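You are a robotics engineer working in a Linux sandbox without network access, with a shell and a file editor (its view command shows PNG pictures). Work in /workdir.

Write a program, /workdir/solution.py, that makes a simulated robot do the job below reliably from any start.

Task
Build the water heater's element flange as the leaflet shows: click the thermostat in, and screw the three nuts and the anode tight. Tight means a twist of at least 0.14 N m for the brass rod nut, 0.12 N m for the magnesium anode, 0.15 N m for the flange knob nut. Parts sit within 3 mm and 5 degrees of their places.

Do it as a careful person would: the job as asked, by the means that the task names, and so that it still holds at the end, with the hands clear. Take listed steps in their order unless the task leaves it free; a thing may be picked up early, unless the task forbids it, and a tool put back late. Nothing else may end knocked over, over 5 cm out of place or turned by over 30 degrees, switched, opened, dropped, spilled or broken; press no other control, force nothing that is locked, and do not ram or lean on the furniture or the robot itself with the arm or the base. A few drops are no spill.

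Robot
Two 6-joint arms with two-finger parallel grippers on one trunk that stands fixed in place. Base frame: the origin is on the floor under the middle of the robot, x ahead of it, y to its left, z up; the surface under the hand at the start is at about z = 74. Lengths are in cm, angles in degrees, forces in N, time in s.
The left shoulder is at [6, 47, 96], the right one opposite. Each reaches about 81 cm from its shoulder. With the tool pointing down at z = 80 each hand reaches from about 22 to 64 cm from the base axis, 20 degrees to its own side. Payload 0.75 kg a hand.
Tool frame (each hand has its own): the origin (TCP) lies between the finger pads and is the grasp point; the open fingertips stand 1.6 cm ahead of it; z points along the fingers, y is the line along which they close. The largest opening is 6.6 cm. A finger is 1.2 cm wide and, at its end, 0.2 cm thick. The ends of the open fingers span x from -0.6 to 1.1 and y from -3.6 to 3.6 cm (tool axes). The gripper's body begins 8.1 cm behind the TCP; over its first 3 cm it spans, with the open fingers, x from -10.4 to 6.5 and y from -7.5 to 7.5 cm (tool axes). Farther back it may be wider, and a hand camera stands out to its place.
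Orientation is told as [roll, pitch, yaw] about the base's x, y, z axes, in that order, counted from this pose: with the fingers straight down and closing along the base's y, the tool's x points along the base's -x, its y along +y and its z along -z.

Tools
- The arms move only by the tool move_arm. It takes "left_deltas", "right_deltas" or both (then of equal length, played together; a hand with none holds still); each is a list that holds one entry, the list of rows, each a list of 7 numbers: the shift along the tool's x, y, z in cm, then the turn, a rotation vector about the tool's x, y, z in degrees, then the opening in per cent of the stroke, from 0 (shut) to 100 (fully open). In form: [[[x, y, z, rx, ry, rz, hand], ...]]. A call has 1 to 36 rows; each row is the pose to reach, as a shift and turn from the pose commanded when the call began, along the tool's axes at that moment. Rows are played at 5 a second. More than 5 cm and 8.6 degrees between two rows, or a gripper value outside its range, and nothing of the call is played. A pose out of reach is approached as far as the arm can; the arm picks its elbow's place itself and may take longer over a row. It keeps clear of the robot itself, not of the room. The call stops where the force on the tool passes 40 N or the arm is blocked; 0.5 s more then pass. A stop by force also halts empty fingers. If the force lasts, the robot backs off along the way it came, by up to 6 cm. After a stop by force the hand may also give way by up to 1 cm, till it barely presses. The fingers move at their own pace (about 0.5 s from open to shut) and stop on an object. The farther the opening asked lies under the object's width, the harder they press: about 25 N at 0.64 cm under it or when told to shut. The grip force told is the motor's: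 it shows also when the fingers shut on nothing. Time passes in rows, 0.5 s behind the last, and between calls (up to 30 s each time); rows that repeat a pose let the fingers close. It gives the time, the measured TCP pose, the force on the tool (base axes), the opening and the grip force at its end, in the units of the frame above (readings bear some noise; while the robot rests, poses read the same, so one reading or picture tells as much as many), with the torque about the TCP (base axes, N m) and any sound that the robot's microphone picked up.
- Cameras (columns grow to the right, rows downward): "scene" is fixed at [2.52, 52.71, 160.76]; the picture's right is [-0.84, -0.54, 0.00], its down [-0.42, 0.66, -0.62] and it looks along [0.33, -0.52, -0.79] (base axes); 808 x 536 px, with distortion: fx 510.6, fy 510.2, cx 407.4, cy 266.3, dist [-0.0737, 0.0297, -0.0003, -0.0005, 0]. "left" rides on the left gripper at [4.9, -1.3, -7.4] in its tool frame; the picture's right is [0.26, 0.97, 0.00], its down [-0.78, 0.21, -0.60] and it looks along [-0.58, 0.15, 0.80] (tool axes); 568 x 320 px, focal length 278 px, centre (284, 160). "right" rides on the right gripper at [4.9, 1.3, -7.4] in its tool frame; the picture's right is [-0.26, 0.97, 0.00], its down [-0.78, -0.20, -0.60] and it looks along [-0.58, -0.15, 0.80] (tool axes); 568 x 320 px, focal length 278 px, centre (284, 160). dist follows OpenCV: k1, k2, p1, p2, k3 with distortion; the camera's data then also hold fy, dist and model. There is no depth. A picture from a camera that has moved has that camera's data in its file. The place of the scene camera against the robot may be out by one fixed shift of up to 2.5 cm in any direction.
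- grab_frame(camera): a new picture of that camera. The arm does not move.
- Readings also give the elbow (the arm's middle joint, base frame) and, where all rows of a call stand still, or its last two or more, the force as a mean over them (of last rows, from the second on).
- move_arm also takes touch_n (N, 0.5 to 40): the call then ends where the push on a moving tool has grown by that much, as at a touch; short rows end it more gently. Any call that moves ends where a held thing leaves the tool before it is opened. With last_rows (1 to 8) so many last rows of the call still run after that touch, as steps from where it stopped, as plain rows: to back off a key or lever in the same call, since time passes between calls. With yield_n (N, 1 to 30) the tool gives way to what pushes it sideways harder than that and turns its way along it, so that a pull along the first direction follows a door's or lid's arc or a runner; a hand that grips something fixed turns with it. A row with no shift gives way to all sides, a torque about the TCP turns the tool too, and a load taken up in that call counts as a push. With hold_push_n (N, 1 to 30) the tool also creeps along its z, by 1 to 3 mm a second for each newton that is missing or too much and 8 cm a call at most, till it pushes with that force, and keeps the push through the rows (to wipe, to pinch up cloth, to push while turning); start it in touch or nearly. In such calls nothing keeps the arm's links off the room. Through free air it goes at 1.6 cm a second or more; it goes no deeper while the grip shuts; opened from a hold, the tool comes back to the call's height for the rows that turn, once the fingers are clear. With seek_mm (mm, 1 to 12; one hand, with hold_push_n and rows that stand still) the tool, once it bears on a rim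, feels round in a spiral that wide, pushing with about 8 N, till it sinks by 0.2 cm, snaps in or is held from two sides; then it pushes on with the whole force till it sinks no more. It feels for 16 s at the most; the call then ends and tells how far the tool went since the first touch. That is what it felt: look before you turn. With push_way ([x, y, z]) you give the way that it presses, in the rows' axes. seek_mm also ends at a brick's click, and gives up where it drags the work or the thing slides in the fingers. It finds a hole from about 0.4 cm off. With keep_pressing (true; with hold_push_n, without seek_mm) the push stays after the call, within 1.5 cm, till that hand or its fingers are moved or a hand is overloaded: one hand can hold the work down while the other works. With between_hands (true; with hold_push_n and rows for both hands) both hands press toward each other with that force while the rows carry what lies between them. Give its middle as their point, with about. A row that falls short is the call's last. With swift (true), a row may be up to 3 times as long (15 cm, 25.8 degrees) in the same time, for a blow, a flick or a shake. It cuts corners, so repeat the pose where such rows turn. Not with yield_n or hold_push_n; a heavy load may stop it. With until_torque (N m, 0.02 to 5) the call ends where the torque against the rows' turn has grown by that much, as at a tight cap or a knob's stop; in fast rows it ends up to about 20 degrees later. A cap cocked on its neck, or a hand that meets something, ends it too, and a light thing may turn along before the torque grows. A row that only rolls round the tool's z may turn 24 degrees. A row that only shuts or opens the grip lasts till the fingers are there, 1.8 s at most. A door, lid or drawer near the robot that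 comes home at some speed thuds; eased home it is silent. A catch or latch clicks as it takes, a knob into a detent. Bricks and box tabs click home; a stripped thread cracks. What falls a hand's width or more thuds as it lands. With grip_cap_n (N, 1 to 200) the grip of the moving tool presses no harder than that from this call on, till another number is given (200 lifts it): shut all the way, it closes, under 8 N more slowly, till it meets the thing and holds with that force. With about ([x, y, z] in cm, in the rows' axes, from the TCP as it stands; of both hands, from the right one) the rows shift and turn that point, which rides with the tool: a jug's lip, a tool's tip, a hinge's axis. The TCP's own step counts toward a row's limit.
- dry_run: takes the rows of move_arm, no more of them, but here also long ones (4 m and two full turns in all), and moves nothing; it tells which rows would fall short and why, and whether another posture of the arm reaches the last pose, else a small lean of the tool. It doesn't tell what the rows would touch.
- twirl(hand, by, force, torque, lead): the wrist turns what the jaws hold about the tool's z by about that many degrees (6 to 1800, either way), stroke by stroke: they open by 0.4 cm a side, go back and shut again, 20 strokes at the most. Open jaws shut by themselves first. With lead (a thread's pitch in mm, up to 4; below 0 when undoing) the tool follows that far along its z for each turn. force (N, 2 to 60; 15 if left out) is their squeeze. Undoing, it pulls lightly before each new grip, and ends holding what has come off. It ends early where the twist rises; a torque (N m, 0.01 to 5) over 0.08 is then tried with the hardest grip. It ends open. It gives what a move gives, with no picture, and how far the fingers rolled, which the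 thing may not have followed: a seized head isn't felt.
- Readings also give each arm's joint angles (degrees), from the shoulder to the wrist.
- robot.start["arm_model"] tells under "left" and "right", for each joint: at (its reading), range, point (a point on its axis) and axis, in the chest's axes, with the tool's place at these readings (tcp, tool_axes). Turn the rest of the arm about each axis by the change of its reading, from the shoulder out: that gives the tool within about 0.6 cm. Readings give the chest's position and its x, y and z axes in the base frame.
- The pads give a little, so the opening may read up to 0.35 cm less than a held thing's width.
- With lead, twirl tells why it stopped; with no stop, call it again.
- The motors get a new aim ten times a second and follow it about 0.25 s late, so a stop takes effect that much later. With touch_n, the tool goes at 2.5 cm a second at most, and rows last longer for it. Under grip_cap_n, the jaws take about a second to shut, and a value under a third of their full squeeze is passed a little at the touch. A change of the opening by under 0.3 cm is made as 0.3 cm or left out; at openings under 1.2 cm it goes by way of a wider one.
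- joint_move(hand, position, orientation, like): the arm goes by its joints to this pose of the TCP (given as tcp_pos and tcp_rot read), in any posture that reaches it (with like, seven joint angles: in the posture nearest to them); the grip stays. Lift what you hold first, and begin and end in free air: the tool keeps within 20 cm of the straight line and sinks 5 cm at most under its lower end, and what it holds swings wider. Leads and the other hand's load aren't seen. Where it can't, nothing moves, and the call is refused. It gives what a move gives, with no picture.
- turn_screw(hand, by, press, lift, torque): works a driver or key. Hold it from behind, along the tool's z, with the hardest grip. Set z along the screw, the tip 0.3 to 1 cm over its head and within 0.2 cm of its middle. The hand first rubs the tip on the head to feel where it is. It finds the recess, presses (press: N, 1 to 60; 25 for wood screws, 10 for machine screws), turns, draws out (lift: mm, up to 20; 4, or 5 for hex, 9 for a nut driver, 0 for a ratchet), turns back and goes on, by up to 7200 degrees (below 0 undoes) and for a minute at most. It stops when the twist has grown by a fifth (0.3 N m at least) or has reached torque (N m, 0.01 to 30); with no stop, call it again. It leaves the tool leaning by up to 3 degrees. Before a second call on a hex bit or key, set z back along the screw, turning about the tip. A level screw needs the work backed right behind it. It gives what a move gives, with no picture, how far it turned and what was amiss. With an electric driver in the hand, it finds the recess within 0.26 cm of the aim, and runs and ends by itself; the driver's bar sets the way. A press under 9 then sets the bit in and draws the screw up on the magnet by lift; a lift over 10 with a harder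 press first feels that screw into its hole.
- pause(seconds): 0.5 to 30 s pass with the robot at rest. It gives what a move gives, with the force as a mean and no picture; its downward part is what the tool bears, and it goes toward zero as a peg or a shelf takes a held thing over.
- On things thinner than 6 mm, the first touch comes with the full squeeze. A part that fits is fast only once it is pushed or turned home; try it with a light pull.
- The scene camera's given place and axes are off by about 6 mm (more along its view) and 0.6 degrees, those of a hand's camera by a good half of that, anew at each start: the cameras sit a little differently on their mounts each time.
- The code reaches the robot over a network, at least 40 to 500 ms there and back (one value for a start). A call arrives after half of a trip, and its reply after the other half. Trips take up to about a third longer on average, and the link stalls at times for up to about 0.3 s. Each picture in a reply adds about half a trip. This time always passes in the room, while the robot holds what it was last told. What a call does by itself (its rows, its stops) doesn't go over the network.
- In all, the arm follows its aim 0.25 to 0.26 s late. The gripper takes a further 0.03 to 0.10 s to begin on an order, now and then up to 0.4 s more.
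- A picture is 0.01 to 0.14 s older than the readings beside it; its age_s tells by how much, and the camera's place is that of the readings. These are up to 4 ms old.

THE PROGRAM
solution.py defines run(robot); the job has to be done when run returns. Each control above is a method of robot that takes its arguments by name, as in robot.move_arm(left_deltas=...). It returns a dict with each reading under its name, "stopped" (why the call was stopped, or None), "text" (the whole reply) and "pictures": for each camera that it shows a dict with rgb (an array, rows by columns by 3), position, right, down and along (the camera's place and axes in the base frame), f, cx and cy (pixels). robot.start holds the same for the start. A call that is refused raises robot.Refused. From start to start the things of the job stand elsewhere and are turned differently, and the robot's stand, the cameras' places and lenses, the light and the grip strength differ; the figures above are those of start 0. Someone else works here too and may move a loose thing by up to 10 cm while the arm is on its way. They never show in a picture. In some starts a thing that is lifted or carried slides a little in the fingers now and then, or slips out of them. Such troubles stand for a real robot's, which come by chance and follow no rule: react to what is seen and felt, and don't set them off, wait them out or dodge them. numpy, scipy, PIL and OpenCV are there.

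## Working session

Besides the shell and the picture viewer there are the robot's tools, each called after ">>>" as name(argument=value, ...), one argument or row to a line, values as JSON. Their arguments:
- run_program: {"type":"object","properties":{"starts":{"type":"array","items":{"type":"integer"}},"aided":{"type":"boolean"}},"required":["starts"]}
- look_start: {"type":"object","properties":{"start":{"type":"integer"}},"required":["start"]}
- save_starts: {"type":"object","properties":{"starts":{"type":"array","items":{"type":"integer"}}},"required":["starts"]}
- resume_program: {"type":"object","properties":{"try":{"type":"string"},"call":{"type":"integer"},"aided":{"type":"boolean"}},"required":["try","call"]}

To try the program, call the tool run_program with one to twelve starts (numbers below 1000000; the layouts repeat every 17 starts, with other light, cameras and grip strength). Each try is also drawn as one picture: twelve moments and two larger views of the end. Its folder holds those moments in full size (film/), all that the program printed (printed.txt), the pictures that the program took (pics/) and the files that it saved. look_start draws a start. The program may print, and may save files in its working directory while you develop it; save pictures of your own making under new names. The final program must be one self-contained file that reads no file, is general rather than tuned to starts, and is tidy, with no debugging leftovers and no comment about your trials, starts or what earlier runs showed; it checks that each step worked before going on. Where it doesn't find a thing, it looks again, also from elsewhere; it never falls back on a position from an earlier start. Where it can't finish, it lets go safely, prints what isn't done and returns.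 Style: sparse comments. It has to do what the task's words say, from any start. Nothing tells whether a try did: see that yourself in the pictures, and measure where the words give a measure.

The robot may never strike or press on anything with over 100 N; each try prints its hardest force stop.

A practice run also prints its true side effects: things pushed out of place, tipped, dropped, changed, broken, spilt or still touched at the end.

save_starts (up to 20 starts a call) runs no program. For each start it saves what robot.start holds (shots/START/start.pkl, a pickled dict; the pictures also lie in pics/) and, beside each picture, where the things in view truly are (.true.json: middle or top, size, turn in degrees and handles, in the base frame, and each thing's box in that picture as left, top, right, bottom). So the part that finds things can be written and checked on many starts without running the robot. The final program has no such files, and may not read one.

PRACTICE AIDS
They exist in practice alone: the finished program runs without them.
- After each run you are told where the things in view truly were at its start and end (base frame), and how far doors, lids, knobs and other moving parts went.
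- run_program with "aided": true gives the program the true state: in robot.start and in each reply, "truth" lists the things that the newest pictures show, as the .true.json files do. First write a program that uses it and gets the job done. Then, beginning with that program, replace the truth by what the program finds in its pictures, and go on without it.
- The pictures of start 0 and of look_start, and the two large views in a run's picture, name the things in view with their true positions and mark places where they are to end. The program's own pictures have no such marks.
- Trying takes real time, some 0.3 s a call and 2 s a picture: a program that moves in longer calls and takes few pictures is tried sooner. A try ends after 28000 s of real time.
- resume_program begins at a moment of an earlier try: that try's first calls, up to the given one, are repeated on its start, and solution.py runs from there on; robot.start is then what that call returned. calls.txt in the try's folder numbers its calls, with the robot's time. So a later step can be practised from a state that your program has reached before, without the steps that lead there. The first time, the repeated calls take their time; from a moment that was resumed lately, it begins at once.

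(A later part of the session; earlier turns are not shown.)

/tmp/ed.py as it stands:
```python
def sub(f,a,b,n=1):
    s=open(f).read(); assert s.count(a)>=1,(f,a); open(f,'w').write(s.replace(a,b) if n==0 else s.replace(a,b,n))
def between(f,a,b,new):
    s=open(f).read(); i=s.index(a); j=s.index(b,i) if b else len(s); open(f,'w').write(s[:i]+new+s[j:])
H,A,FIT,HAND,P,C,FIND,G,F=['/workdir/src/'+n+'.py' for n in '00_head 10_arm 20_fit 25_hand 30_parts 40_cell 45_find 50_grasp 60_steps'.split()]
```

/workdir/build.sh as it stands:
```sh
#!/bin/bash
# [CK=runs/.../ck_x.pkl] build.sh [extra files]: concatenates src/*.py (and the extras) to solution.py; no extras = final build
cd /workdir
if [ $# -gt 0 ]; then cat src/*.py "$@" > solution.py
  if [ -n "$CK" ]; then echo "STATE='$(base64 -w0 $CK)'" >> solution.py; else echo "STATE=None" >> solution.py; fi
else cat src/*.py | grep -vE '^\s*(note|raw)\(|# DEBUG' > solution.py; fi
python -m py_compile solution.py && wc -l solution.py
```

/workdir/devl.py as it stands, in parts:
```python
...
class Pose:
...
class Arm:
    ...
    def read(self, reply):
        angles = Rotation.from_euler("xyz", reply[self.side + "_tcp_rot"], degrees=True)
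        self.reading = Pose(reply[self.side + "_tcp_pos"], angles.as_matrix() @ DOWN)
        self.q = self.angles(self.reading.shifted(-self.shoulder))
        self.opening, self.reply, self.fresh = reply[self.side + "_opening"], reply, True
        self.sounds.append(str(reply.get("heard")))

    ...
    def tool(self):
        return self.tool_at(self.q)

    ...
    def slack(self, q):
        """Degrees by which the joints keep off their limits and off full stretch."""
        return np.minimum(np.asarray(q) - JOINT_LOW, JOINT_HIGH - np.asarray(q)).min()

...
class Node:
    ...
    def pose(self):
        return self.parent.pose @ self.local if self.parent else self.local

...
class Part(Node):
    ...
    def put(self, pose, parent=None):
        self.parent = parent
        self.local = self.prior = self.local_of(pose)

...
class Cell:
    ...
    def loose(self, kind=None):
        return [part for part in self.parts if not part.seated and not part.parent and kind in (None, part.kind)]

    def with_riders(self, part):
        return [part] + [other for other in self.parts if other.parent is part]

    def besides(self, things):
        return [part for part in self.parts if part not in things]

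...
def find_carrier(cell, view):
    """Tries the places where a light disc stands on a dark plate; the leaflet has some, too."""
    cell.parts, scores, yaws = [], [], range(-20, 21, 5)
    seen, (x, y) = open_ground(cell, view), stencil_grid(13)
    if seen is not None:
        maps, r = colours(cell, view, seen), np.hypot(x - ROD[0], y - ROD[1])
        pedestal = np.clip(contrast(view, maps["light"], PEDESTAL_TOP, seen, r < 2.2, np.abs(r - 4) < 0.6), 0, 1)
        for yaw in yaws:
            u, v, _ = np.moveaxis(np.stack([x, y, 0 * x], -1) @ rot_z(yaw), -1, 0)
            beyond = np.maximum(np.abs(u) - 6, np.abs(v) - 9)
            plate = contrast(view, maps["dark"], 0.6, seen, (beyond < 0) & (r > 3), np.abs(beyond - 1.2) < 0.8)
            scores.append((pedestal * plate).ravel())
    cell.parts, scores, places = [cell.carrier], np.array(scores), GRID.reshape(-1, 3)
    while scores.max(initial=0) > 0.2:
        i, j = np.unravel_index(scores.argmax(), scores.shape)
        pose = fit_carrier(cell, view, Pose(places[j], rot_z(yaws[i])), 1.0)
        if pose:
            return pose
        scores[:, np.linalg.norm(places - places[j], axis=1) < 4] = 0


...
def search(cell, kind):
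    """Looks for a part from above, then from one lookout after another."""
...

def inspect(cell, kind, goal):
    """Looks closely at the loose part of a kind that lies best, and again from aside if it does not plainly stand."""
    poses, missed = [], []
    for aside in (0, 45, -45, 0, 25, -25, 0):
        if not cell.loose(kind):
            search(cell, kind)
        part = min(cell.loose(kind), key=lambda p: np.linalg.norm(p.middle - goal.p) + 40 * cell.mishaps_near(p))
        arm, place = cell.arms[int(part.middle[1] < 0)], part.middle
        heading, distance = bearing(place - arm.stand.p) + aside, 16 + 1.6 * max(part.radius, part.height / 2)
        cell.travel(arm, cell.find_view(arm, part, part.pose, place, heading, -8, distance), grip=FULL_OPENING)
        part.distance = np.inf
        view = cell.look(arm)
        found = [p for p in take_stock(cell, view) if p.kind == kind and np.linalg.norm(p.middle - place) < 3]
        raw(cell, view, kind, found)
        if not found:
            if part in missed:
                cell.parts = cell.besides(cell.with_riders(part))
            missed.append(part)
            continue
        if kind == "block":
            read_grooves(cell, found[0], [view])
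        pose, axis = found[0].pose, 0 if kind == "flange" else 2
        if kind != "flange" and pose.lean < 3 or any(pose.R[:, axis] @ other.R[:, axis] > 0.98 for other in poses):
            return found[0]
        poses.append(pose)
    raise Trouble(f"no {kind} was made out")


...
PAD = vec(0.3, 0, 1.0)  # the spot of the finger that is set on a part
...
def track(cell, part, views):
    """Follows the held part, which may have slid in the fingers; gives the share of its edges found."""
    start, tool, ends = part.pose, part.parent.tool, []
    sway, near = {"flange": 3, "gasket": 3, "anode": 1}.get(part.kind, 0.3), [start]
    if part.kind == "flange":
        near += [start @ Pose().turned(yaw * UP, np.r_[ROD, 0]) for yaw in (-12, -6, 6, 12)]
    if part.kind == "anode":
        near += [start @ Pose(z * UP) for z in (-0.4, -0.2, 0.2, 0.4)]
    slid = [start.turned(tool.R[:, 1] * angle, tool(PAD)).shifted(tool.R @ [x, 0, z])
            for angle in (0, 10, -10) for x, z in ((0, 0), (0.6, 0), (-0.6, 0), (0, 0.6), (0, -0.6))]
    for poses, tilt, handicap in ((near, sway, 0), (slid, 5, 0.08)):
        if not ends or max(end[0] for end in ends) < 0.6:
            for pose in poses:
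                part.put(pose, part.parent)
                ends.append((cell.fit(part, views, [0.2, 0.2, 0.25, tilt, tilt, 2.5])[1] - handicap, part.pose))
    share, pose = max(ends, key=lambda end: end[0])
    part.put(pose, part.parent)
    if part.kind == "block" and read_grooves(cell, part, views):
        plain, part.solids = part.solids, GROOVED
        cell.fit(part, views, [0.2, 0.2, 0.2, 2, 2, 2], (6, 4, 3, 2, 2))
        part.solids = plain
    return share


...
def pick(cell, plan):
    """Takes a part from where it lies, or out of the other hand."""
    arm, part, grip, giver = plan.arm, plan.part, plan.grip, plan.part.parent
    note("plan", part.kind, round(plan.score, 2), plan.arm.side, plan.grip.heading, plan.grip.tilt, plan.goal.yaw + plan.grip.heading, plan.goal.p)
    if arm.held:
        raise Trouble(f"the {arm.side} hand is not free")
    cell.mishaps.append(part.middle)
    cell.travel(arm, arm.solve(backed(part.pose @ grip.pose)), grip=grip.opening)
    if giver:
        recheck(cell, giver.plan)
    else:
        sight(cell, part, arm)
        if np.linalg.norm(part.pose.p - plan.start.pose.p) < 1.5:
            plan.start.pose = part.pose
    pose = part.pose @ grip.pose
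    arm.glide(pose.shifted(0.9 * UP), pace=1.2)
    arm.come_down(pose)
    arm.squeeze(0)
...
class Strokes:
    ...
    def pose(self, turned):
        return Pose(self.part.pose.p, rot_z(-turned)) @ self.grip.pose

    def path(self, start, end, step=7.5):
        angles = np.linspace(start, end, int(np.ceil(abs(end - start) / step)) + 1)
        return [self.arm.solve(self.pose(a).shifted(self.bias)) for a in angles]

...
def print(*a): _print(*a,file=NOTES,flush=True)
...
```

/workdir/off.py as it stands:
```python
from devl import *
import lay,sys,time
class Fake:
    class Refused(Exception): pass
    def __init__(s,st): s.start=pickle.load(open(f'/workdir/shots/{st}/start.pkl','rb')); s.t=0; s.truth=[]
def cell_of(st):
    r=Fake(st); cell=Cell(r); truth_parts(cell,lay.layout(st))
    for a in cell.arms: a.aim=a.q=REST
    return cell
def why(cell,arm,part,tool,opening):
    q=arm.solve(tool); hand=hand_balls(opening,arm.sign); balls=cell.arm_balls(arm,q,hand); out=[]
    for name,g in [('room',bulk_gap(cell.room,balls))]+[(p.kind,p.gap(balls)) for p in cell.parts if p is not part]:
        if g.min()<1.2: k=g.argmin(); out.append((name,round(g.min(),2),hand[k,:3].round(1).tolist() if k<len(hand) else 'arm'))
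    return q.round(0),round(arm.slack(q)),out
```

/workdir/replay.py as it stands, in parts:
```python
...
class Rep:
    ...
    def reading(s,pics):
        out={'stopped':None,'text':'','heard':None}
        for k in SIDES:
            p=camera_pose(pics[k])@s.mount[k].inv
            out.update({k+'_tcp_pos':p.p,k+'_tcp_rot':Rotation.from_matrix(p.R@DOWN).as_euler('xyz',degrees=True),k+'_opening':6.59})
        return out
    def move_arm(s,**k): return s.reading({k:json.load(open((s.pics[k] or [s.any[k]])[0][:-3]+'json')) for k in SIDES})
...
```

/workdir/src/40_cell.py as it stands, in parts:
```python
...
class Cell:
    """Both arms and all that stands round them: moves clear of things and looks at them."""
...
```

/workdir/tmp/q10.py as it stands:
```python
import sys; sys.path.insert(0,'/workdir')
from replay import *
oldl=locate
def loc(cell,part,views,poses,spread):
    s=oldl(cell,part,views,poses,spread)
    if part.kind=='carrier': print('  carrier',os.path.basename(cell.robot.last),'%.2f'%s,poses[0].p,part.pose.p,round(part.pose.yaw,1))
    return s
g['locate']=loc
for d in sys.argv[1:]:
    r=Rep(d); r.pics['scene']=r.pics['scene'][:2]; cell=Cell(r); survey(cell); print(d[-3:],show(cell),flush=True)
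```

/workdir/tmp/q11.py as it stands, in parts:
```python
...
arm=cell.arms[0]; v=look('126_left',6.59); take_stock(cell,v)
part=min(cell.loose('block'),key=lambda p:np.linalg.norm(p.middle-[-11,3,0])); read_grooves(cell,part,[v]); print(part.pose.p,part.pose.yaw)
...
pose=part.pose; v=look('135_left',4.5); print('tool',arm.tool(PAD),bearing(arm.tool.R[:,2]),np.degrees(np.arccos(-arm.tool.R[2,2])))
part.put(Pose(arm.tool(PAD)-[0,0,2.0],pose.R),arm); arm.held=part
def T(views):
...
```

```bash
cd /workdir && cat > tmp/e23.py <<'EOF'
import sys; sys.path.insert(0,'/workdir')
from ed import *
sub(FIND,"while scores.max(initial=0) > 0.2:","while scores.max(initial=0) > 0.08:")
sub(F,'''    for poses, tilt, handicap in ((near, sway, 0), (slid, 5, 0.08)):
        if not ends or max(end[0] for end in ends) < 0.6:
''','''    far = [tool @ Pose([x, 0, z]) @ part.parent.plan.grip.pose.inv for x, z in itertools.product((-0.7, 0, 0.7, 1.4), repeat=2)]
    for poses, tilt, handicap, enough in ((near, sway, 0, 1), (slid, 5, 0.08, 0.6), (far, 3, 0.12, 0.45)):
        if not ends or max(end[0] for end in ends) < enough:
''')
sub(F,'''            cell.mishaps.append(part.middle)
            break
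''','''            cell.mishaps.append(part.middle)
            forget_phantoms(cell, part)
            break
''')
sub(FIND,"def inspect(cell, kind, goal):",'''def forget_phantoms(cell, part):
    """Drops a part's neighbours of which more are noted than the kit has; the next look brings back the real ones."""
    for other in cell.loose():
        surplus = sum(p.kind == other.kind for p in cell.parts) > {"block": 5, "knob": 2}.get(other.kind, 1)
        if surplus and other is not part and np.linalg.norm((other.middle - part.middle)[:2]) < 12:
            cell.parts = cell.besides(cell.with_riders(other))


def inspect(cell, kind, goal):''')
EOF
python tmp/e23.py && ./build.sh x_tools.py x_full.py && cp solution.py devl.py && cp tmp/final_v4.py solution.py && python - <<'EOF'
from ed import *
sub('tmp/q11.py',"part.put(Pose(arm.tool(PAD)-[0,0,2.0],pose.R),arm); arm.held=part","part.put(Pose(arm.tool(PAD)-[0,0,float(sys.argv[1])],pose.R),arm); arm.held=part\nimport types; arm.plan=types.SimpleNamespace(grip=types.SimpleNamespace(pose=part.local.inv))")
EOF
(python tmp/q11.py 2.0 2>&1 | grep -v look > tmp/d1.txt; python tmp/q11.py 1.35 2>&1 | grep -v look >> tmp/d1.txt) & cd /workdir; python tmp/q10.py runs/048_start{163,158} > tmp/d2.txt 2>&1; wait; cat tmp/d1.txt tmp/d2.txt
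```

```text
2320 solution.py
[-11.17   2.85  -0.06] -13.701208474196322
sight 0.5569799152913493 [-11.09   2.92  -0.07] 0.09639994179171466
tool [-10.88   2.73   3.98] -124.23642068910752 42.01194298009334
track 0.61 lean 0.7 [-0.06  0.11 -1.24  0.55 -0.37 -4.76] pad [ 0.1  -0.04  3.24]
track 0.59 lean 0.9 [ 0.01  0.    0.01 -0.26 -0.07  0.05] pad [ 0.09 -0.06  3.23]
track 0.69 lean 0.8 [-0.   -0.01 -0.    0.02  0.13  0.04] pad [ 0.09 -0.06  3.23]
track 0.65 lean 27.3 [-0.01 -0.02 -0.   -0.04 -0.09 -0.11] pad [ 0.09 -0.04  3.25]
[-11.17   2.85  -0.06] -13.701208474196322
sight 0.5569799152913493 [-11.09   2.92  -0.07] 0.09639994179171466
tool [-10.88   2.73   3.98] -124.23642068910752 42.01194298009334
track 0.69 lean 0.5 [-0.06  0.1  -1.89  0.28 -0.34 -4.8 ] pad [ 0.1  -0.05  3.24]
track 0.59 lean 0.9 [ 0.01  0.01  0.01 -0.02 -0.05  0.11] pad [ 0.09 -0.06  3.23]
track 0.69 lean 0.8 [-0.   -0.01 -0.    0.03  0.16  0.02] pad [ 0.09 -0.06  3.23]
track 0.65 lean 27.3 [-0.01 -0.02 -0.   -0.02 -0.11 -0.11] pad [ 0.09 -0.04  3.25]
  carrier 011_scene.png 0.19 [27.6 -5.2  0. ] [27.72 -5.15  0.01] 2.5
  carrier 011_scene.png 0.87 [0.4 2.4 0. ] [0.43 2.39 0.02] 0.4
  carrier 055_scene.png 0.87 [0. 0. 0.] [0.02 0.01 0.01] -0.0
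163 a69(7,-36) b47(1,36) b78(-15,39) b80(-21,32) b73(-10,-2) b78(13,-4) f77(4,-20) g86(-18,-25) k75(-16,-35) k74(-16,-33) k77(-17,-2) n87(1,20) t53(-9,34)
  carrier 011_scene.png 0.19 [ 27.6 -11.6   0. ] [ 27.69 -11.02  -0.02] -1.6
  carrier 011_scene.png 0.84 [0.4 2.8 0. ] [0.52 2.62 0.02] 0.6
  carrier 057_scene.png 0.81 [0. 0. 0.] [0.01 0.03 0.01] 0.6
158 a82(6,-35) b56(-3,39) b59(4,32) b72(-9,26) b65(-19,8) b50(25,7) b73(12,2) f73(2,-22) g88(-8,-41) k75(-14,1) k73(-19,-7) n86(-13,43) t81(-9,34)
```

```bash
cd /workdir && python - <<'EOF'
import glob,re,collections
D=collections.defaultdict(list)
for f in glob.glob('runs/03[2-9]_start*/notes.txt')+glob.glob('runs/04[0-2]_start*/notes.txt'):
    k=None
    for l in open(f):
        m=re.search(r' plan (\w+)',l)
        if m: k=m.group(1)
        m=re.search(r' (check|align|over|held) (0\.\d\d)',l)
        if m and k: D[k].append(float(m.group(2)))
import numpy as np
for k,v in D.items(): v=np.array(v); print(k,len(v),'<0.45: %d'%(v<0.45).sum(),np.percentile(v,[1,5,50]))
EOF
(timeout 200 python t19.py 6 10 13 2>&1 | cut -c380-900 > tmp/d1.txt &  timeout 200 python t19.py 6 5 0 2>&1 | cut -c380-900 > tmp/d2.txt; wait; cat tmp/d1.txt tmp/d2.txt)
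```

```text
flange 90 <0.45: 0 [0.57 0.6  0.72]
thermostat 93 <0.45: 0 [0.7892 0.85   0.91  ]
block 434 <0.45: 0 [0.5333 0.57   0.67  ]
nut 88 <0.45: 0 [0.5961 0.61   0.69  ]
gasket 110 <0.45: 0 [0.4918 0.5345 0.8   ]
knob 152 <0.45: 1 [0.45   0.4955 0.6   ]
anode 85 <0.45: 0 [0.7384 0.75   0.85  ]
 3.06 3.09> /r100,100 [h23 w7 d23 vis0.94] [0. 0. 0.] 0.0 [ 1.2  -3.1   5.03] 791s cpu 39s
 t32 3.27 3.24> /l0,100 [h-49 w32 d23 vis0.97] [0. 0. 0.] 0.0 [ 1.2  -3.1   5.03] 744s cpu 50s
09> /r100,100 [h23 w7 d23 vis0.94] [0. 0. 0.] 0.0 [ 1.2  -3.1   5.03] 760s cpu 29s
.24> /l0,100 [h-50 w32 d23 vis0.97] [0. 0. 0.] 0.0 [ 1.2  -3.1   5.03] 744s cpu 28s
```

```bash
cd /workdir && python - <<'EOF'
import cv2,numpy as np
ims=[]
for s in (155,156,157,158,159,160,161,162,164,165,166):
    im=cv2.imread('runs/048_start%d/film.png'%s); c=im[620:900,170:450].copy(); c=cv2.resize(c,None,fx=1.4,fy=1.4,interpolation=cv2.INTER_CUBIC); cv2.putText(c,str(s),(10,24),0,0.8,(0,0,255),2); ims.append(c)
ims.append(0*ims[0])
cv2.imwrite('tmp/m48.png',np.vstack([np.hstack(ims[i:i+4]) for i in range(0,12,4)]))
EOF
```

```text
(no output)
```

View /workdir/tmp/m48.png

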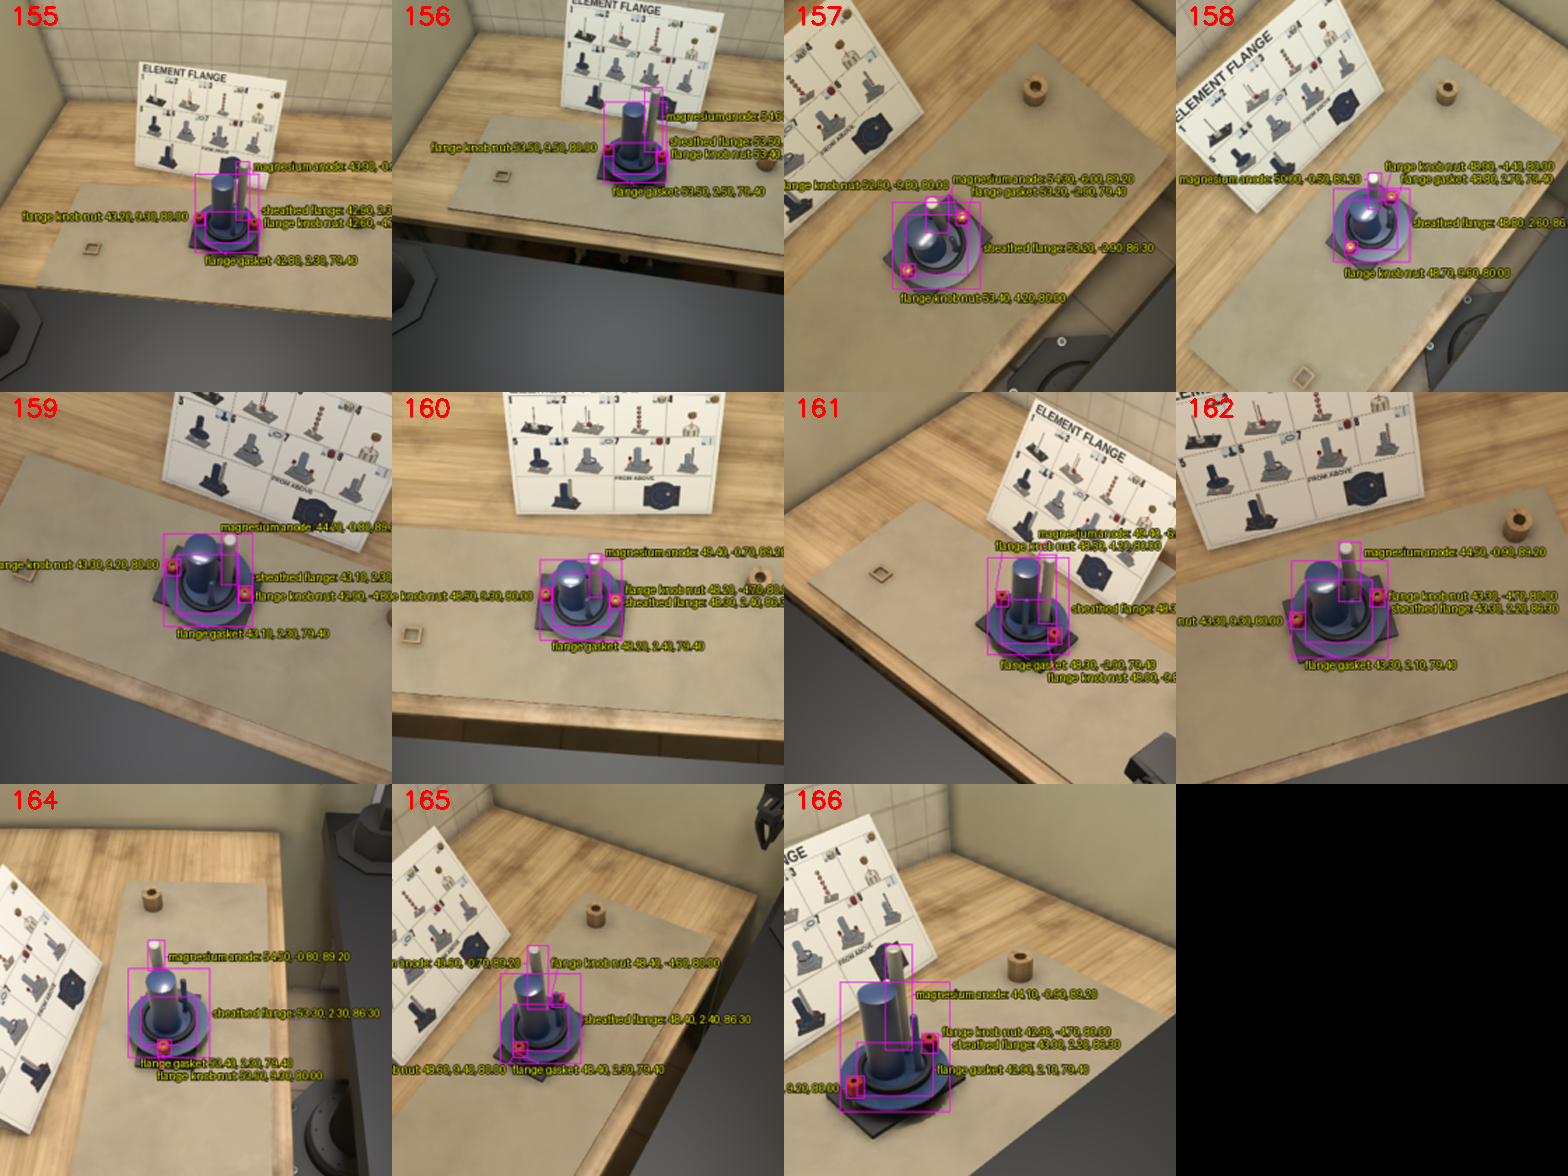

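```bash
cd /workdir && ./build.sh && cp solution.py tmp/final_v5.py && cp -r src tmp/src_v13 && diff tmp/final_v4.py solution.py; grep -nE "note\(|raw\(|DEBUG|snapshot|open\(" solution.py; awk 'length>135' solution.py | head
```

```text
2164 solution.py
865c865
<         self.origin = origin
---
>         self.origin = self.scene_origin = origin
1232c1232
<             if locate(cell, part, [view], [pose], 1.5) < 0.35:
---
>             if locate(cell, part, [view], [pose], 1.5) < 0.35 or any(map(part.clashes, shown)):
1237a1238,1245
> def fit_carrier(cell, view, pose, spread):
>     """The carrier's pose near a guess as a view shows it, or None."""
>     carrier, parts, cell.parts = Part("carrier", Pose()), cell.parts, []
>     share = locate(cell, carrier, [view], [pose], spread)
>     cell.parts = parts
>     return Pose(carrier.pose.p * [1, 1, 0], rot_z(carrier.pose.yaw)) if share > 0.45 else None
> 
> 
1239,1240c1247,1248
<     """The carrier's pose as a view shows it, or None."""
<     cell.parts, best = [], (0, None)
---
>     """Tries the places where a light disc stands on a dark plate; the leaflet has some, too."""
>     cell.parts, scores, yaws = [], [], range(-20, 21, 5)
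1245c1253
<         for yaw in range(-20, 21, 5):
---
>         for yaw in yaws:
1248,1254c1256,1264
<             score = pedestal * contrast(view, maps["dark"], 0.6, seen, (beyond < 0) & (r > 3), np.abs(beyond - 1.2) < 0.8)
<             if score.max() > best[0]:
<                 best = (score.max(), Pose(GRID.reshape(-1, 3)[score.argmax()], rot_z(yaw)))
<     carrier = Part("carrier", Pose())
<     found = best[0] > 0.2 and locate(cell, carrier, [view], [best[1]], 1.0) > 0.45
<     cell.parts = [cell.carrier]
<     return Pose(carrier.pose.p * [1, 1, 0], rot_z(carrier.pose.yaw)) if found else None
---
>             plate = contrast(view, maps["dark"], 0.6, seen, (beyond < 0) & (r > 3), np.abs(beyond - 1.2) < 0.8)
>             scores.append((pedestal * plate).ravel())
>     cell.parts, scores, places = [cell.carrier], np.array(scores), GRID.reshape(-1, 3)
>     while scores.max(initial=0) > 0.08:
>         i, j = np.unravel_index(scores.argmax(), scores.shape)
>         pose = fit_carrier(cell, view, Pose(places[j], rot_z(yaws[i])), 1.0)
>         if pose:
>             return pose
>         scores[:, np.linalg.norm(places - places[j], axis=1) < 4] = 0
1270c1280
<     view = View(picture, Node(cell.origin.inv @ camera_pose(picture)))
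---
>     view = View(picture, Node(cell.scene_origin.inv @ camera_pose(picture)))
1316c1326,1332
<     take_stock(cell, overview(cell))
---
>     cell.scene_origin = cell.origin @ (fit_carrier(cell, overview(cell), Pose(), 3.5) or Pose())
>     take_stock(cell, scene(cell))
>     # The tall parts have to be known before the hands go low.
>     for kind in ("flange", "anode", "thermostat"):
>         if not cell.loose(kind):
>             with contextlib.suppress(Trouble):
>                 search(cell, kind)
1331a1348,1355
> def forget_phantoms(cell, part):
>     """Drops a part's neighbours of which more are noted than the kit has; the next look brings back the real ones."""
>     for other in cell.loose():
>         surplus = sum(p.kind == other.kind for p in cell.parts) > {"block": 5, "knob": 2}.get(other.kind, 1)
>         if surplus and other is not part and np.linalg.norm((other.middle - part.middle)[:2]) < 12:
>             cell.parts = cell.besides(cell.with_riders(other))
> 
> 
1536,1537c1560,1562
<     for poses, tilt, handicap in ((near, sway, 0), (slid, 5, 0.08)):
<         if not ends or max(end[0] for end in ends) < 0.6:
---
>     far = [tool @ Pose([x, 0, z]) @ part.parent.plan.grip.pose.inv for x, z in itertools.product((-0.7, 0, 0.7, 1.4), repeat=2)]
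>     for poses, tilt, handicap, enough in ((near, sway, 0, 1), (slid, 5, 0.08, 0.6), (far, 3, 0.12, 0.45)):
>         if not ends or max(end[0] for end in ends) < enough:
1690a1716
>             forget_phantoms(cell, part)
1616:        withdraw(giver, giver.plan.grip.opening)
1638:def withdraw(arm, opening):
1646:    persist(cell, lambda: withdraw(plan.arm, plan.grip.opening), 2)
1887:    withdraw(arm, plan.grip.opening)
2072:            withdraw(arm, max(arm.grip, arm.opening + 1))
```

>>> run_program(
  starts=[167,168,169,170,171,173,175,176,178,180,181,183],
  aided=false,
)

```text
start 167: the program ran to its end; ended at 1695 s after 781 calls; force stops 0; side effects: none; picture: runs/049_start167/film.png
truly, at the start (base frame, cm): ceramic element block middle [38.5, 27.8, 76.2], turned -87.0 degrees; ceramic element block middle [45.9, 25.4, 76.2], turned 58.0 degrees; ceramic element block middle [26.4, 26.3, 75.9], turned 132.0 degrees; ceramic element block middle [36.8, 6.0, 76.2], turned 78.0 degrees; ceramic element block middle [48.5, 36.5, 76.2], turned 22.0 degrees; sheathed flange middle [42.5, -18.9, 82.7], turned -3.0 degrees; flange gasket middle [37.5, -38.4, 75.5], turned 6.0 degrees; stem thermostat middle [39.5, 36.5, 81.1], turned -90.0 degrees; brass rod nut middle [29.8, 5.2, 75.6], turned 157.0 degrees; flange knob nut middle [36.9, -0.8, 76.1], turned -96.0 degrees; flange knob nut middle [24.9, -26.0, 75.2], turned 104.0 degrees; magnesium anode middle [55.5, -33.5, 84.2], turned -90.0 degrees; heater flange work board middle [45.5, 2.5, 76.7], turned -90.0 degrees; element carrier middle [48.5, 2.5, 83.8], turned -90.0 degrees
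truly, at the end (base frame, cm): sheathed flange middle [48.3, 2.4, 86.3], turned -90.0 degrees; flange gasket middle [48.3, 2.5, 79.4], turned -53.0 degrees; stem thermostat middle [44.9, 0.5, 82.2], turned 89.0 degrees; flange knob nut middle [48.4, 9.5, 80.0], turned 28.0 degrees; flange knob nut middle [48.2, -4.5, 80.0], turned -93.0 degrees; magnesium anode middle [49.5, -0.7, 89.2], turned -10.0 degrees
The element flange is built.

start 168: the program ran to its end; ended at 1330 s after 661 calls; force stops 0; side effects: none; picture: runs/049_start168/film.png
truly, at the start (base frame, cm): ceramic element block middle [31.7, 13.2, 76.2], turned -147.0 degrees; ceramic element block middle [60.9, -1.5, 76.2], turned 123.0 degrees; ceramic element block middle [54.9, 36.9, 76.2], turned 138.0 degrees; ceramic element block middle [61.9, 20.5, 76.2], turned 81.0 degrees; ceramic element block middle [49.3, 26.9, 76.2], turned 82.0 degrees; sheathed flange middle [50.5, -19.0, 82.7], turned -90.0 degrees; flange gasket middle [37.9, -38.0, 75.5], turned 148.0 degrees; stem thermostat middle [39.5, 36.5, 81.1], turned -90.0 degrees; brass rod nut middle [39.7, 0.1, 75.6], turned -4.0 degrees; flange knob nut middle [32.3, 1.1, 76.1], turned -95.0 degrees; flange knob nut middle [28.0, -23.8, 76.1], turned 157.0 degrees; magnesium anode middle [55.5, -33.5, 84.2], turned -90.0 degrees; element carrier middle [48.5, 2.5, 83.8], turned -90.0 degrees; heater flange work board middle [45.5, 2.5, 76.7], turned -90.0 degrees
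truly, at the end (base frame, cm): sheathed flange middle [48.4, 2.5, 86.3], turned -90.0 degrees; flange gasket middle [48.4, 2.4, 79.4], turned 107.0 degrees; flange knob nut middle [48.3, 9.6, 80.0], turned 170.0 degrees; flange knob nut middle [28.0, -23.8, 76.1], turned 157.0 degrees; magnesium anode middle [55.5, -33.5, 84.2], turned -90.0 degrees
Attempt 1: the left arm stopped: out of reach
While backing off: the left arm stopped: out of reach
While backing off: the left arm stopped: out of reach
Attempt 2: the left arm stopped: out of reach
Attempt 3: the left arm stopped: out of reach
While backing off: the left arm stopped: out of reach
While backing off: the left arm stopped: out of reach
While backing off: the left arm stopped: out of reach
Attempt 4: the left arm stopped: out of reach
While backing off: the left arm stopped: out of reach
While backing off: the left arm stopped: out of reach
While backing off: the left arm stopped: out of reach
Attempt 5: the left arm stopped: out of reach
Attempt 1: the right arm stopped: stopped in row 5 (right hand): the held thing left the tool; the commanded pose is now the measured one
Attempt 2: the flange is not where it was
Attempt 1: the left arm stopped: stopped in row 11 (left hand): the held thing left the tool; the commanded pose is now the measured one
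Attempt 2: the left arm stopped: out of reach
Attempt 3: the left arm stopped: out of reach
Giving up: too many mishaps
Not done: knob nut 1, knob nut 2, anode

start 169: the program ran to its end; ended at 1449 s after 836 calls; force stops 0; side effects: none; picture: runs/049_start169/film.png
truly, at the start (base frame, cm): ceramic element block middle [63.2, 26.8, 76.2], turned 30.0 degrees; ceramic element block middle [29.5, 2.5, 76.2], turned 136.0 degrees; ceramic element block middle [60.7, 5.9, 76.2], turned -98.0 degrees; ceramic element block middle [25.8, 10.0, 75.8], turned -154.0 degrees; ceramic element block middle [55.2, 32.2, 76.2], turned 23.0 degrees; sheathed flange middle [52.9, -26.0, 82.7], turned -13.0 degrees; flange gasket middle [36.7, -47.9, 75.4], turned -14.0 degrees; stem thermostat middle [39.5, 31.5, 81.1], turned -90.0 degrees; brass rod nut middle [40.8, 14.4, 75.6], turned 102.0 degrees; flange knob nut middle [30.6, -33.7, 76.1], turned 34.0 degrees; flange knob nut middle [34.8, -16.7, 76.1], turned -55.0 degrees; magnesium anode middle [55.5, -38.5, 84.2], turned -90.0 degrees; element carrier middle [48.5, -2.5, 83.8], turned -90.0 degrees; heater flange work board middle [45.5, -2.5, 76.7], turned -90.0 degrees
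truly, at the end (base frame, cm): ceramic element block middle [45.6, -2.1, 87.6], turned -59.0 degrees; ceramic element block middle [45.6, -2.1, 82.4], turned 164.0 degrees; ceramic element block middle [45.6, -2.1, 79.8], turned -154.0 degrees; ceramic element block middle [45.6, -2.1, 85.0], turned 71.0 degrees; ceramic element block middle [45.5, -2.1, 90.2], turned -89.0 degrees; sheathed flange middle [52.9, -26.0, 82.7], turned -13.0 degrees; flange gasket middle [36.7, -48.0, 75.4], turned -14.0 degrees; stem thermostat middle [41.3, -4.0, 82.2], turned -109.0 degrees; brass rod nut middle [45.6, -2.1, 92.2], turned -170.0 degrees; flange knob nut middle [30.6, -33.7, 76.1], turned 34.0 degrees; flange knob nut middle [34.8, -16.7, 76.1], turned -55.0 degrees; magnesium anode middle [55.5, -38.5, 84.2], turned -90.0 degrees
Attempt 1: the right arm stopped: stopped in row 1 (left hand): the held thing left the tool; the commanded pose is now the measured one
Attempt 1: the grip missed the nut
Attempt 2: the grip missed the nut
Attempt 3: the nut does not show on its thread
Attempt 1: no nut was found
Attempt 2: no nut was found
Attempt 3: no nut was found
Attempt 4: no nut was found
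Attempt 5: no nut was found
Attempt 6: no nut was found
Giving up: too many mishaps
Not done: rod nut, flange, gasket, knob nut 1, knob nut 2, anode

start 170: the program ran to its end; ended at 1494 s after 763 calls; force stops 0; side effects: none; picture: runs/049_start170/film.png
truly, at the start (base frame, cm): ceramic element block middle [56.4, 29.4, 76.2], turned 129.0 degrees; ceramic element block middle [23.7, 3.9, 76.2], turned -37.0 degrees; ceramic element block middle [28.7, 36.1, 76.2], turned -136.0 degrees; ceramic element block middle [53.0, 20.3, 76.2], turned 147.0 degrees; ceramic element block middle [46.0, 40.2, 76.2], turned 49.0 degrees; sheathed flange middle [45.5, -19.0, 82.7], turned -90.0 degrees; flange gasket middle [32.8, -39.6, 75.5], turned -108.0 degrees; stem thermostat middle [34.5, 36.5, 81.1], turned -90.0 degrees; brass rod nut middle [45.9, 28.6, 75.6], turned 14.0 degrees; flange knob nut middle [24.8, -14.8, 76.1], turned 125.0 degrees; flange knob nut middle [32.5, -25.7, 76.1], turned -97.0 degrees; magnesium anode middle [50.5, -33.5, 84.2], turned -90.0 degrees; heater flange work board middle [40.5, 2.5, 76.7], turned -90.0 degrees; element carrier middle [43.5, 2.5, 83.8], turned -90.0 degrees
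truly, at the end (base frame, cm): sheathed flange middle [43.1, 2.4, 86.3], turned -90.0 degrees; flange gasket middle [43.0, 2.4, 79.4], turned -154.0 degrees; flange knob nut middle [43.2, 9.5, 80.0], turned -13.0 degrees; flange knob nut middle [43.1, -4.5, 80.0], turned -135.0 degrees; magnesium anode middle [44.2, -0.7, 89.2], turned 0.0 degrees
Attempt 1: the left arm stopped: stopped in row 5 (left hand): the held thing left the tool; the commanded pose is now the measured one
The element flange is built.

start 171: the program ran to its end; ended at 1629 s after 851 calls; force stops 0; side effects: none; picture: runs/049_start171/film.png
truly, at the start (base frame, cm): ceramic element block middle [58.8, 32.4, 76.2], turned 56.0 degrees; ceramic element block middle [26.9, 4.3, 76.0], turned -36.0 degrees; ceramic element block middle [46.4, 40.6, 76.2], turned -153.0 degrees; ceramic element block middle [56.7, 21.3, 76.2], turned 71.0 degrees; ceramic element block middle [47.6, 30.1, 76.2], turned 47.0 degrees; sheathed flange middle [50.5, -19.0, 82.7], turned -90.0 degrees; flange gasket middle [30.6, -22.9, 75.5], turned 142.0 degrees; stem thermostat middle [39.5, 36.5, 81.1], turned -90.0 degrees; brass rod nut middle [61.0, 3.4, 75.6], turned -76.0 degrees; flange knob nut middle [28.5, 16.1, 76.1], turned 110.0 degrees; flange knob nut middle [32.3, -39.8, 76.1], turned 64.0 degrees; magnesium anode middle [55.5, -33.5, 84.2], turned -90.0 degrees; heater flange work board middle [45.5, 2.5, 76.7], turned -90.0 degrees; element carrier middle [48.5, 2.5, 83.8], turned -90.0 degrees; element flange leaflet middle [78.7, 8.8, 87.3], turned -96.0 degrees
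truly, at the end (base frame, cm): sheathed flange middle [48.1, 2.3, 86.3], turned -92.0 degrees; flange gasket middle [48.1, 2.3, 79.4], turned 48.0 degrees; flange knob nut middle [48.5, 9.2, 80.0], turned 81.0 degrees; flange knob nut middle [48.0, -4.7, 80.0], turned 48.0 degrees; magnesium anode middle [49.2, -0.9, 89.2], turned 0.0 degrees
The element flange is built.

start 173: the program ran to its end; ended at 2007 s after 977 calls; force stops 0; side effects: none; picture: runs/049_start173/film.png
truly, at the start (base frame, cm): ceramic element block middle [36.2, 16.1, 76.2], turned 178.0 degrees; ceramic element block middle [42.2, 27.4, 76.2], turned 12.0 degrees; ceramic element block middle [63.7, 30.9, 76.2], turned -74.0 degrees; ceramic element block middle [37.0, 36.4, 76.2], turned -39.0 degrees; ceramic element block middle [31.1, 23.9, 75.8], turned -9.0 degrees; sheathed flange middle [55.5, -19.0, 82.7], turned -90.0 degrees; flange gasket middle [54.8, -43.7, 75.3], turned 134.0 degrees; stem thermostat middle [44.5, 36.5, 81.1], turned -90.0 degrees; brass rod nut middle [40.2, 6.9, 75.6], turned -176.0 degrees; flange knob nut middle [65.2, -32.4, 76.1], turned -68.0 degrees; flange knob nut middle [44.4, 0.4, 76.1], turned -177.0 degrees; magnesium anode middle [60.5, -33.5, 84.2], turned -90.0 degrees; heater flange work board middle [50.5, 2.5, 76.7], turned -90.0 degrees; element carrier middle [53.5, 2.5, 83.8], turned -90.0 degrees
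truly, at the end (base frame, cm): sheathed flange middle [54.1, 2.6, 86.3], turned -89.0 degrees; flange gasket middle [54.1, 2.6, 79.4], turned -67.0 degrees; stem thermostat middle [50.6, 0.6, 82.2], turned -89.0 degrees; flange knob nut middle [54.0, -4.3, 80.0], turned 149.0 degrees; flange knob nut middle [53.9, 9.6, 80.0], turned -17.0 degrees; magnesium anode middle [55.3, -0.5, 89.2], turned -9.0 degrees
Attempt 1: the grip missed the thermostat
Attempt 2: the grip missed the thermostat
The element flange is built.

start 175: the program ran to its end; ended at 1664 s after 816 calls; force stops 0; side effects: none; picture: runs/049_start175/film.png
truly, at the start (base frame, cm): ceramic element block middle [52.1, 34.6, 76.2], turned 19.0 degrees; ceramic element block middle [45.8, 41.8, 76.2], turned 0.0 degrees; ceramic element block middle [60.9, 4.1, 76.2], turned -123.0 degrees; ceramic element block middle [39.2, 28.5, 76.2], turned -170.0 degrees; ceramic element block middle [29.8, 10.2, 76.2], turned -119.0 degrees; sheathed flange middle [50.5, -19.0, 82.7], turned -90.0 degrees; flange gasket middle [40.5, -38.5, 75.5], turned -105.0 degrees; stem thermostat middle [39.5, 36.5, 81.1], turned -90.0 degrees; brass rod nut middle [35.4, 44.7, 75.6], turned 58.0 degrees; flange knob nut middle [34.9, 3.4, 76.1], turned 153.0 degrees; flange knob nut middle [29.9, -4.7, 76.1], turned -99.0 degrees; magnesium anode middle [55.5, -33.5, 84.2], turned -90.0 degrees; element carrier middle [48.5, 2.5, 83.8], turned -90.0 degrees; heater flange work board middle [45.5, 2.5, 76.7], turned -90.0 degrees
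truly, at the end (base frame, cm): sheathed flange middle [48.4, 2.5, 86.3], turned -90.0 degrees; flange gasket middle [48.4, 2.5, 79.4], turned -161.0 degrees; stem thermostat middle [45.1, 0.5, 82.2], turned -90.0 degrees; flange knob nut middle [48.5, 9.5, 80.0], turned -65.0 degrees; flange knob nut middle [48.6, -4.5, 80.0], turned 65.0 degrees; magnesium anode middle [49.7, -0.6, 89.2], turned 0.0 degrees
Attempt 1: the block is not where it was
The element flange is built.

start 176: the program ran to its end; ended at 1598 s after 836 calls; force stops 0; side effects: none; picture: runs/049_start176/film.png
truly, at the start (base frame, cm): ceramic element block middle [24.4, 22.1, 76.2], turned 90.0 degrees; ceramic element block middle [25.9, 40.1, 76.2], turned 65.0 degrees; ceramic element block middle [32.6, 7.9, 76.2], turned -170.0 degrees; ceramic element block middle [48.8, 34.4, 76.2], turned 88.0 degrees; ceramic element block middle [39.9, 37.9, 76.2], turned 73.0 degrees; sheathed flange middle [45.5, -19.0, 82.7], turned -90.0 degrees; flange gasket middle [39.6, -37.0, 75.5], turned 143.0 degrees; stem thermostat middle [34.5, 36.5, 81.1], turned -90.0 degrees; brass rod nut middle [39.1, 31.6, 75.6], turned 173.0 degrees; flange knob nut middle [19.3, -2.8, 75.2], turned -92.0 degrees; flange knob nut middle [29.4, -4.7, 76.1], turned 131.0 degrees; magnesium anode middle [50.5, -33.5, 84.2], turned -90.0 degrees; element carrier middle [43.5, 2.5, 83.8], turned -90.0 degrees; heater flange work board middle [40.5, 2.5, 76.7], turned -90.0 degrees; element flange leaflet middle [70.9, -2.0, 87.3], turned -92.0 degrees
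truly, at the end (base frame, cm): sheathed flange middle [43.6, 2.4, 86.3], turned -89.0 degrees; flange gasket middle [43.6, 2.4, 79.4], turned 112.0 degrees; flange knob nut middle [43.8, -4.5, 80.0], turned 51.0 degrees; flange knob nut middle [43.5, 9.5, 80.0], turned 36.0 degrees; magnesium anode middle [44.8, -0.7, 89.2], turned 0.0 degrees
Attempt 1: the grip missed the block
Attempt 1: the right arm stopped: stopped in row 11 (right hand): the held thing left the tool; the commanded pose is now the measured one
The element flange is built.

start 178: the program ran to its end; ended at 1418 s after 728 calls; force stops 0; side effects: none; picture: runs/049_start178/film.png
truly, at the start (base frame, cm): ceramic element block middle [43.8, 37.4, 76.2], turned 131.0 degrees; ceramic element block middle [32.3, -9.9, 76.2], turned 155.0 degrees; ceramic element block middle [29.3, 33.6, 76.2], turned 128.0 degrees; ceramic element block middle [38.2, 11.0, 76.2], turned -81.0 degrees; ceramic element block middle [51.2, 31.6, 76.2], turned 21.0 degrees; sheathed flange middle [50.5, -24.0, 82.7], turned -90.0 degrees; flange gasket middle [33.0, -37.8, 75.5], turned 43.0 degrees; stem thermostat middle [39.5, 31.5, 81.1], turned -90.0 degrees; brass rod nut middle [36.6, 4.3, 75.6], turned -93.0 degrees; flange knob nut middle [46.9, 14.4, 76.1], turned -114.0 degrees; flange knob nut middle [67.0, -27.0, 75.2], turned -97.0 degrees; magnesium anode middle [55.5, -38.5, 84.2], turned -90.0 degrees; element carrier middle [48.5, -2.5, 83.8], turned -90.0 degrees; heater flange work board middle [45.5, -2.5, 76.7], turned -90.0 degrees
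truly, at the end (base frame, cm): sheathed flange middle [48.3, -2.8, 86.3], turned -92.0 degrees; flange gasket middle [48.3, -2.8, 79.4], turned 10.0 degrees; stem thermostat middle [44.8, -4.6, 82.2], turned -92.0 degrees; flange knob nut middle [48.5, 4.3, 80.0], turned 50.0 degrees; flange knob nut middle [48.1, -9.7, 80.0], turned -111.0 degrees; magnesium anode middle [49.4, -5.9, 89.2], turned 0.0 degrees
The element flange is built.

start 180: the program ran to its end; ended at 1651 s after 720 calls; force stops 0; side effects: none; picture: runs/049_start180/film.png
truly, at the start (base frame, cm): ceramic element block middle [49.6, 38.4, 76.2], turned 35.0 degrees; ceramic element block middle [38.8, 0.3, 76.2], turned 92.0 degrees; ceramic element block middle [62.1, -1.3, 76.2], turned 84.0 degrees; ceramic element block middle [27.7, 34.1, 76.2], turned -31.0 degrees; ceramic element block middle [33.1, 41.9, 76.2], turned -108.0 degrees; sheathed flange middle [52.5, -17.9, 82.7], turned 164.0 degrees; flange gasket middle [30.8, -22.0, 75.5], turned -68.0 degrees; stem thermostat middle [39.5, 36.5, 81.1], turned -90.0 degrees; brass rod nut middle [49.8, 22.2, 75.6], turned -169.0 degrees; flange knob nut middle [32.4, -32.0, 76.1], turned 78.0 degrees; flange knob nut middle [31.8, 0.8, 76.1], turned -99.0 degrees; magnesium anode middle [55.5, -33.5, 84.2], turned -90.0 degrees; heater flange work board middle [45.5, 2.5, 76.7], turned -90.0 degrees; element carrier middle [48.5, 2.5, 83.8], turned -90.0 degrees
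truly, at the end (base frame, cm): sheathed flange middle [48.7, 2.5, 86.3], turned -89.0 degrees; flange gasket middle [48.8, 2.5, 79.4], turned -157.0 degrees; stem thermostat middle [45.3, 0.5, 82.2], turned -88.0 degrees; flange knob nut middle [48.8, -4.4, 80.0], turned 105.0 degrees; flange knob nut middle [48.5, 9.6, 80.0], turned -167.0 degrees; magnesium anode middle [50.0, -0.6, 89.2], turned -10.0 degrees
The element flange is built.

start 181: the program ran to its end; ended at 1493 s after 770 calls; force stops 0; side effects: none; picture: runs/049_start181/film.png
truly, at the start (base frame, cm): ceramic element block middle [55.8, 19.8, 76.2], turned 42.0 degrees; ceramic element block middle [65.8, 11.7, 76.2], turned 10.0 degrees; ceramic element block middle [37.2, 38.7, 76.2], turned -18.0 degrees; ceramic element block middle [56.7, 39.1, 76.2], turned -47.0 degrees; ceramic element block middle [37.5, 8.8, 76.2], turned 25.0 degrees; sheathed flange middle [58.4, -19.5, 82.7], turned -78.0 degrees; flange gasket middle [37.8, -27.8, 75.5], turned 79.0 degrees; stem thermostat middle [44.5, 36.5, 81.1], turned -90.0 degrees; flange knob nut middle [33.8, -7.9, 76.1], turned -167.0 degrees; flange knob nut middle [55.8, -42.2, 76.1], turned -123.0 degrees; magnesium anode middle [60.5, -33.5, 84.2], turned -90.0 degrees; element carrier middle [53.5, 2.5, 83.8], turned -90.0 degrees; heater flange work board middle [50.5, 2.5, 76.7], turned -90.0 degrees
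truly, at the end (base frame, cm): sheathed flange middle [53.2, 2.4, 86.3], turned -91.0 degrees; flange gasket middle [53.2, 2.5, 79.4], turned 11.0 degrees; stem thermostat middle [49.8, 0.4, 82.2], turned -91.0 degrees; flange knob nut middle [53.4, 9.4, 80.0], turned 16.0 degrees; flange knob nut middle [53.1, -4.6, 80.0], turned 172.0 degrees; magnesium anode middle [54.3, -0.7, 89.2], turned -10.0 degrees
The element flange is built.

start 183: the program ran to its end; ended at 1655 s after 741 calls; force stops 0; side effects: none; picture: runs/049_start183/film.png
truly, at the start (base frame, cm): ceramic element block middle [23.8, 1.6, 76.2], turned -117.0 degrees; ceramic element block middle [37.9, 27.2, 76.2], turned -18.0 degrees; ceramic element block middle [32.4, 5.3, 76.2], turned -14.0 degrees; ceramic element block middle [47.3, 21.6, 76.2], turned -106.0 degrees; ceramic element block middle [22.8, 26.0, 76.2], turned -34.0 degrees; sheathed flange middle [49.1, -19.2, 82.7], turned 8.0 degrees; flange gasket middle [37.5, -41.6, 75.5], turned 158.0 degrees; stem thermostat middle [34.5, 36.5, 81.1], turned -90.0 degrees; brass rod nut middle [38.4, 39.8, 75.6], turned 82.0 degrees; flange knob nut middle [36.2, 18.3, 76.1], turned -121.0 degrees; flange knob nut middle [49.1, -38.2, 76.1], turned -68.0 degrees; magnesium anode middle [50.5, -33.5, 84.2], turned -90.0 degrees; element carrier middle [43.5, 2.5, 83.8], turned -90.0 degrees; heater flange work board middle [40.5, 2.5, 76.7], turned -90.0 degrees; element flange leaflet middle [73.7, -5.3, 87.3], turned -82.0 degrees
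truly, at the end (base frame, cm): sheathed flange middle [43.3, 2.2, 86.3], turned -90.0 degrees; flange gasket middle [43.3, 2.1, 79.4], turned 126.0 degrees; flange knob nut middle [43.4, 9.3, 80.0], turned -93.0 degrees; flange knob nut middle [43.3, -4.7, 80.0], turned 61.0 degrees; magnesium anode middle [44.5, -0.9, 89.2], turned 0.0 degrees
The element flange is built.
```

```bash
cd /workdir; cat > tmp/q12.py <<'EOF'
import sys; sys.path.insert(0,'/workdir')
from replay import *
d='runs/049_start168'; r=Rep(d); cell=Cell(r); arm=cell.arms[0]
fs=sorted(glob.glob(d+'/pics/*_left.png'))
for f in fs:
    r.pics['left']=[f]; arm.read(r.move_arm()); q=arm.q
    print(os.path.basename(f)[:3],q.round(0),'%.0f'%arm.slack(q),arm.reading.p.round(0),end=' | ' ) if arm.slack(q)<14 or f in fs[-12:] else None
EOF
python tmp/q12.py | tr '|' '\n'; grep joint_move runs/049_start168/calls.txt | tr '\n' ';'; tail -32 runs/049_start168/calls.txt | tr '\n' ';'
```

```text
326 [33. 57. 38.  0. 67.  4.] 10 [60. 12. 86.] 
 627 [ 29.  38.  78.  39.  55. -84.] 32 [49. 12. 86.] 
 631 [ 31.  42.  78.  41.  50. -85.] 27 [49. 10. 83.] 
 637 [ 31.  43.  77.  40.  50. -84.] 27 [49. 10. 83.] 
 642 [ 31.  43.  77.  40.  51. -84.] 27 [49. 10. 83.] 
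 647 [ 31.  42.  78.  41.  50. -85.] 27 [49. 10. 83.] 
 653 [ 31.  43.  78.  41.  49. -85.] 27 [49. 10. 82.] 
 657 [ 31.  43.  78.  41.  49. -86.] 27 [49. 10. 82.] 
 660 [ 31.  43.  78.  41.  50. -85.] 27 [49. 10. 82.] 
 685 [ 29.  38.  79.  40.  54. -84.] 32 [49. 12. 86.] 
 689 [ 31.  43.  78.  42.  49. -85.] 27 [49. 10. 82.] 
 704 [ 29.  37.  80.  40.  53. -84.] 32 [49. 12. 86.] 
 708 [ 31.  43.  78.  42.  49. -85.] 27 [49. 10. 82.] 
 1 0.8 s joint_move;5 7.0 s joint_move;86 174.7 s joint_move;90 179.0 s joint_move;98 187.2 s joint_move;106 195.4 s joint_move;116 207.1 s joint_move;386 745.8 s joint_move;392 755.9 s joint_move;415 800.2 s joint_move;614 1243.4 s joint_move;621 1256.6 s joint_move;640 1288.4 s joint_move;659 1319.5 s joint_move;630 1265.3 s grab_frame;631 1268.1 s move_arm;632 1271.4 s move_arm;633 1274.8 s move_arm;634 1276.1 s move_arm;635 1280.1 s move_arm;636 1282.0 s move_arm;637 1283.2 s move_arm;638 1284.5 s move_arm;639 1286.7 s move_arm;640 1288.4 s joint_move;641 1290.4 s move_arm;642 1291.6 s move_arm;643 1292.7 s move_arm;644 1293.0 s grab_frame;645 1293.3 s grab_frame;646 1295.5 s move_arm;647 1296.9 s move_arm;648 1297.1 s grab_frame;649 1297.6 s grab_frame;650 1300.3 s move_arm;651 1303.7 s move_arm;652 1307.1 s move_arm;653 1308.4 s move_arm;654 1312.3 s move_arm;655 1313.7 s move_arm;656 1314.8 s move_arm;657 1316.4 s move_arm;658 1318.5 s move_arm;659 1319.5 s joint_move;660 1324.1 s move_arm;661 1329.7 s move_arm;
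```

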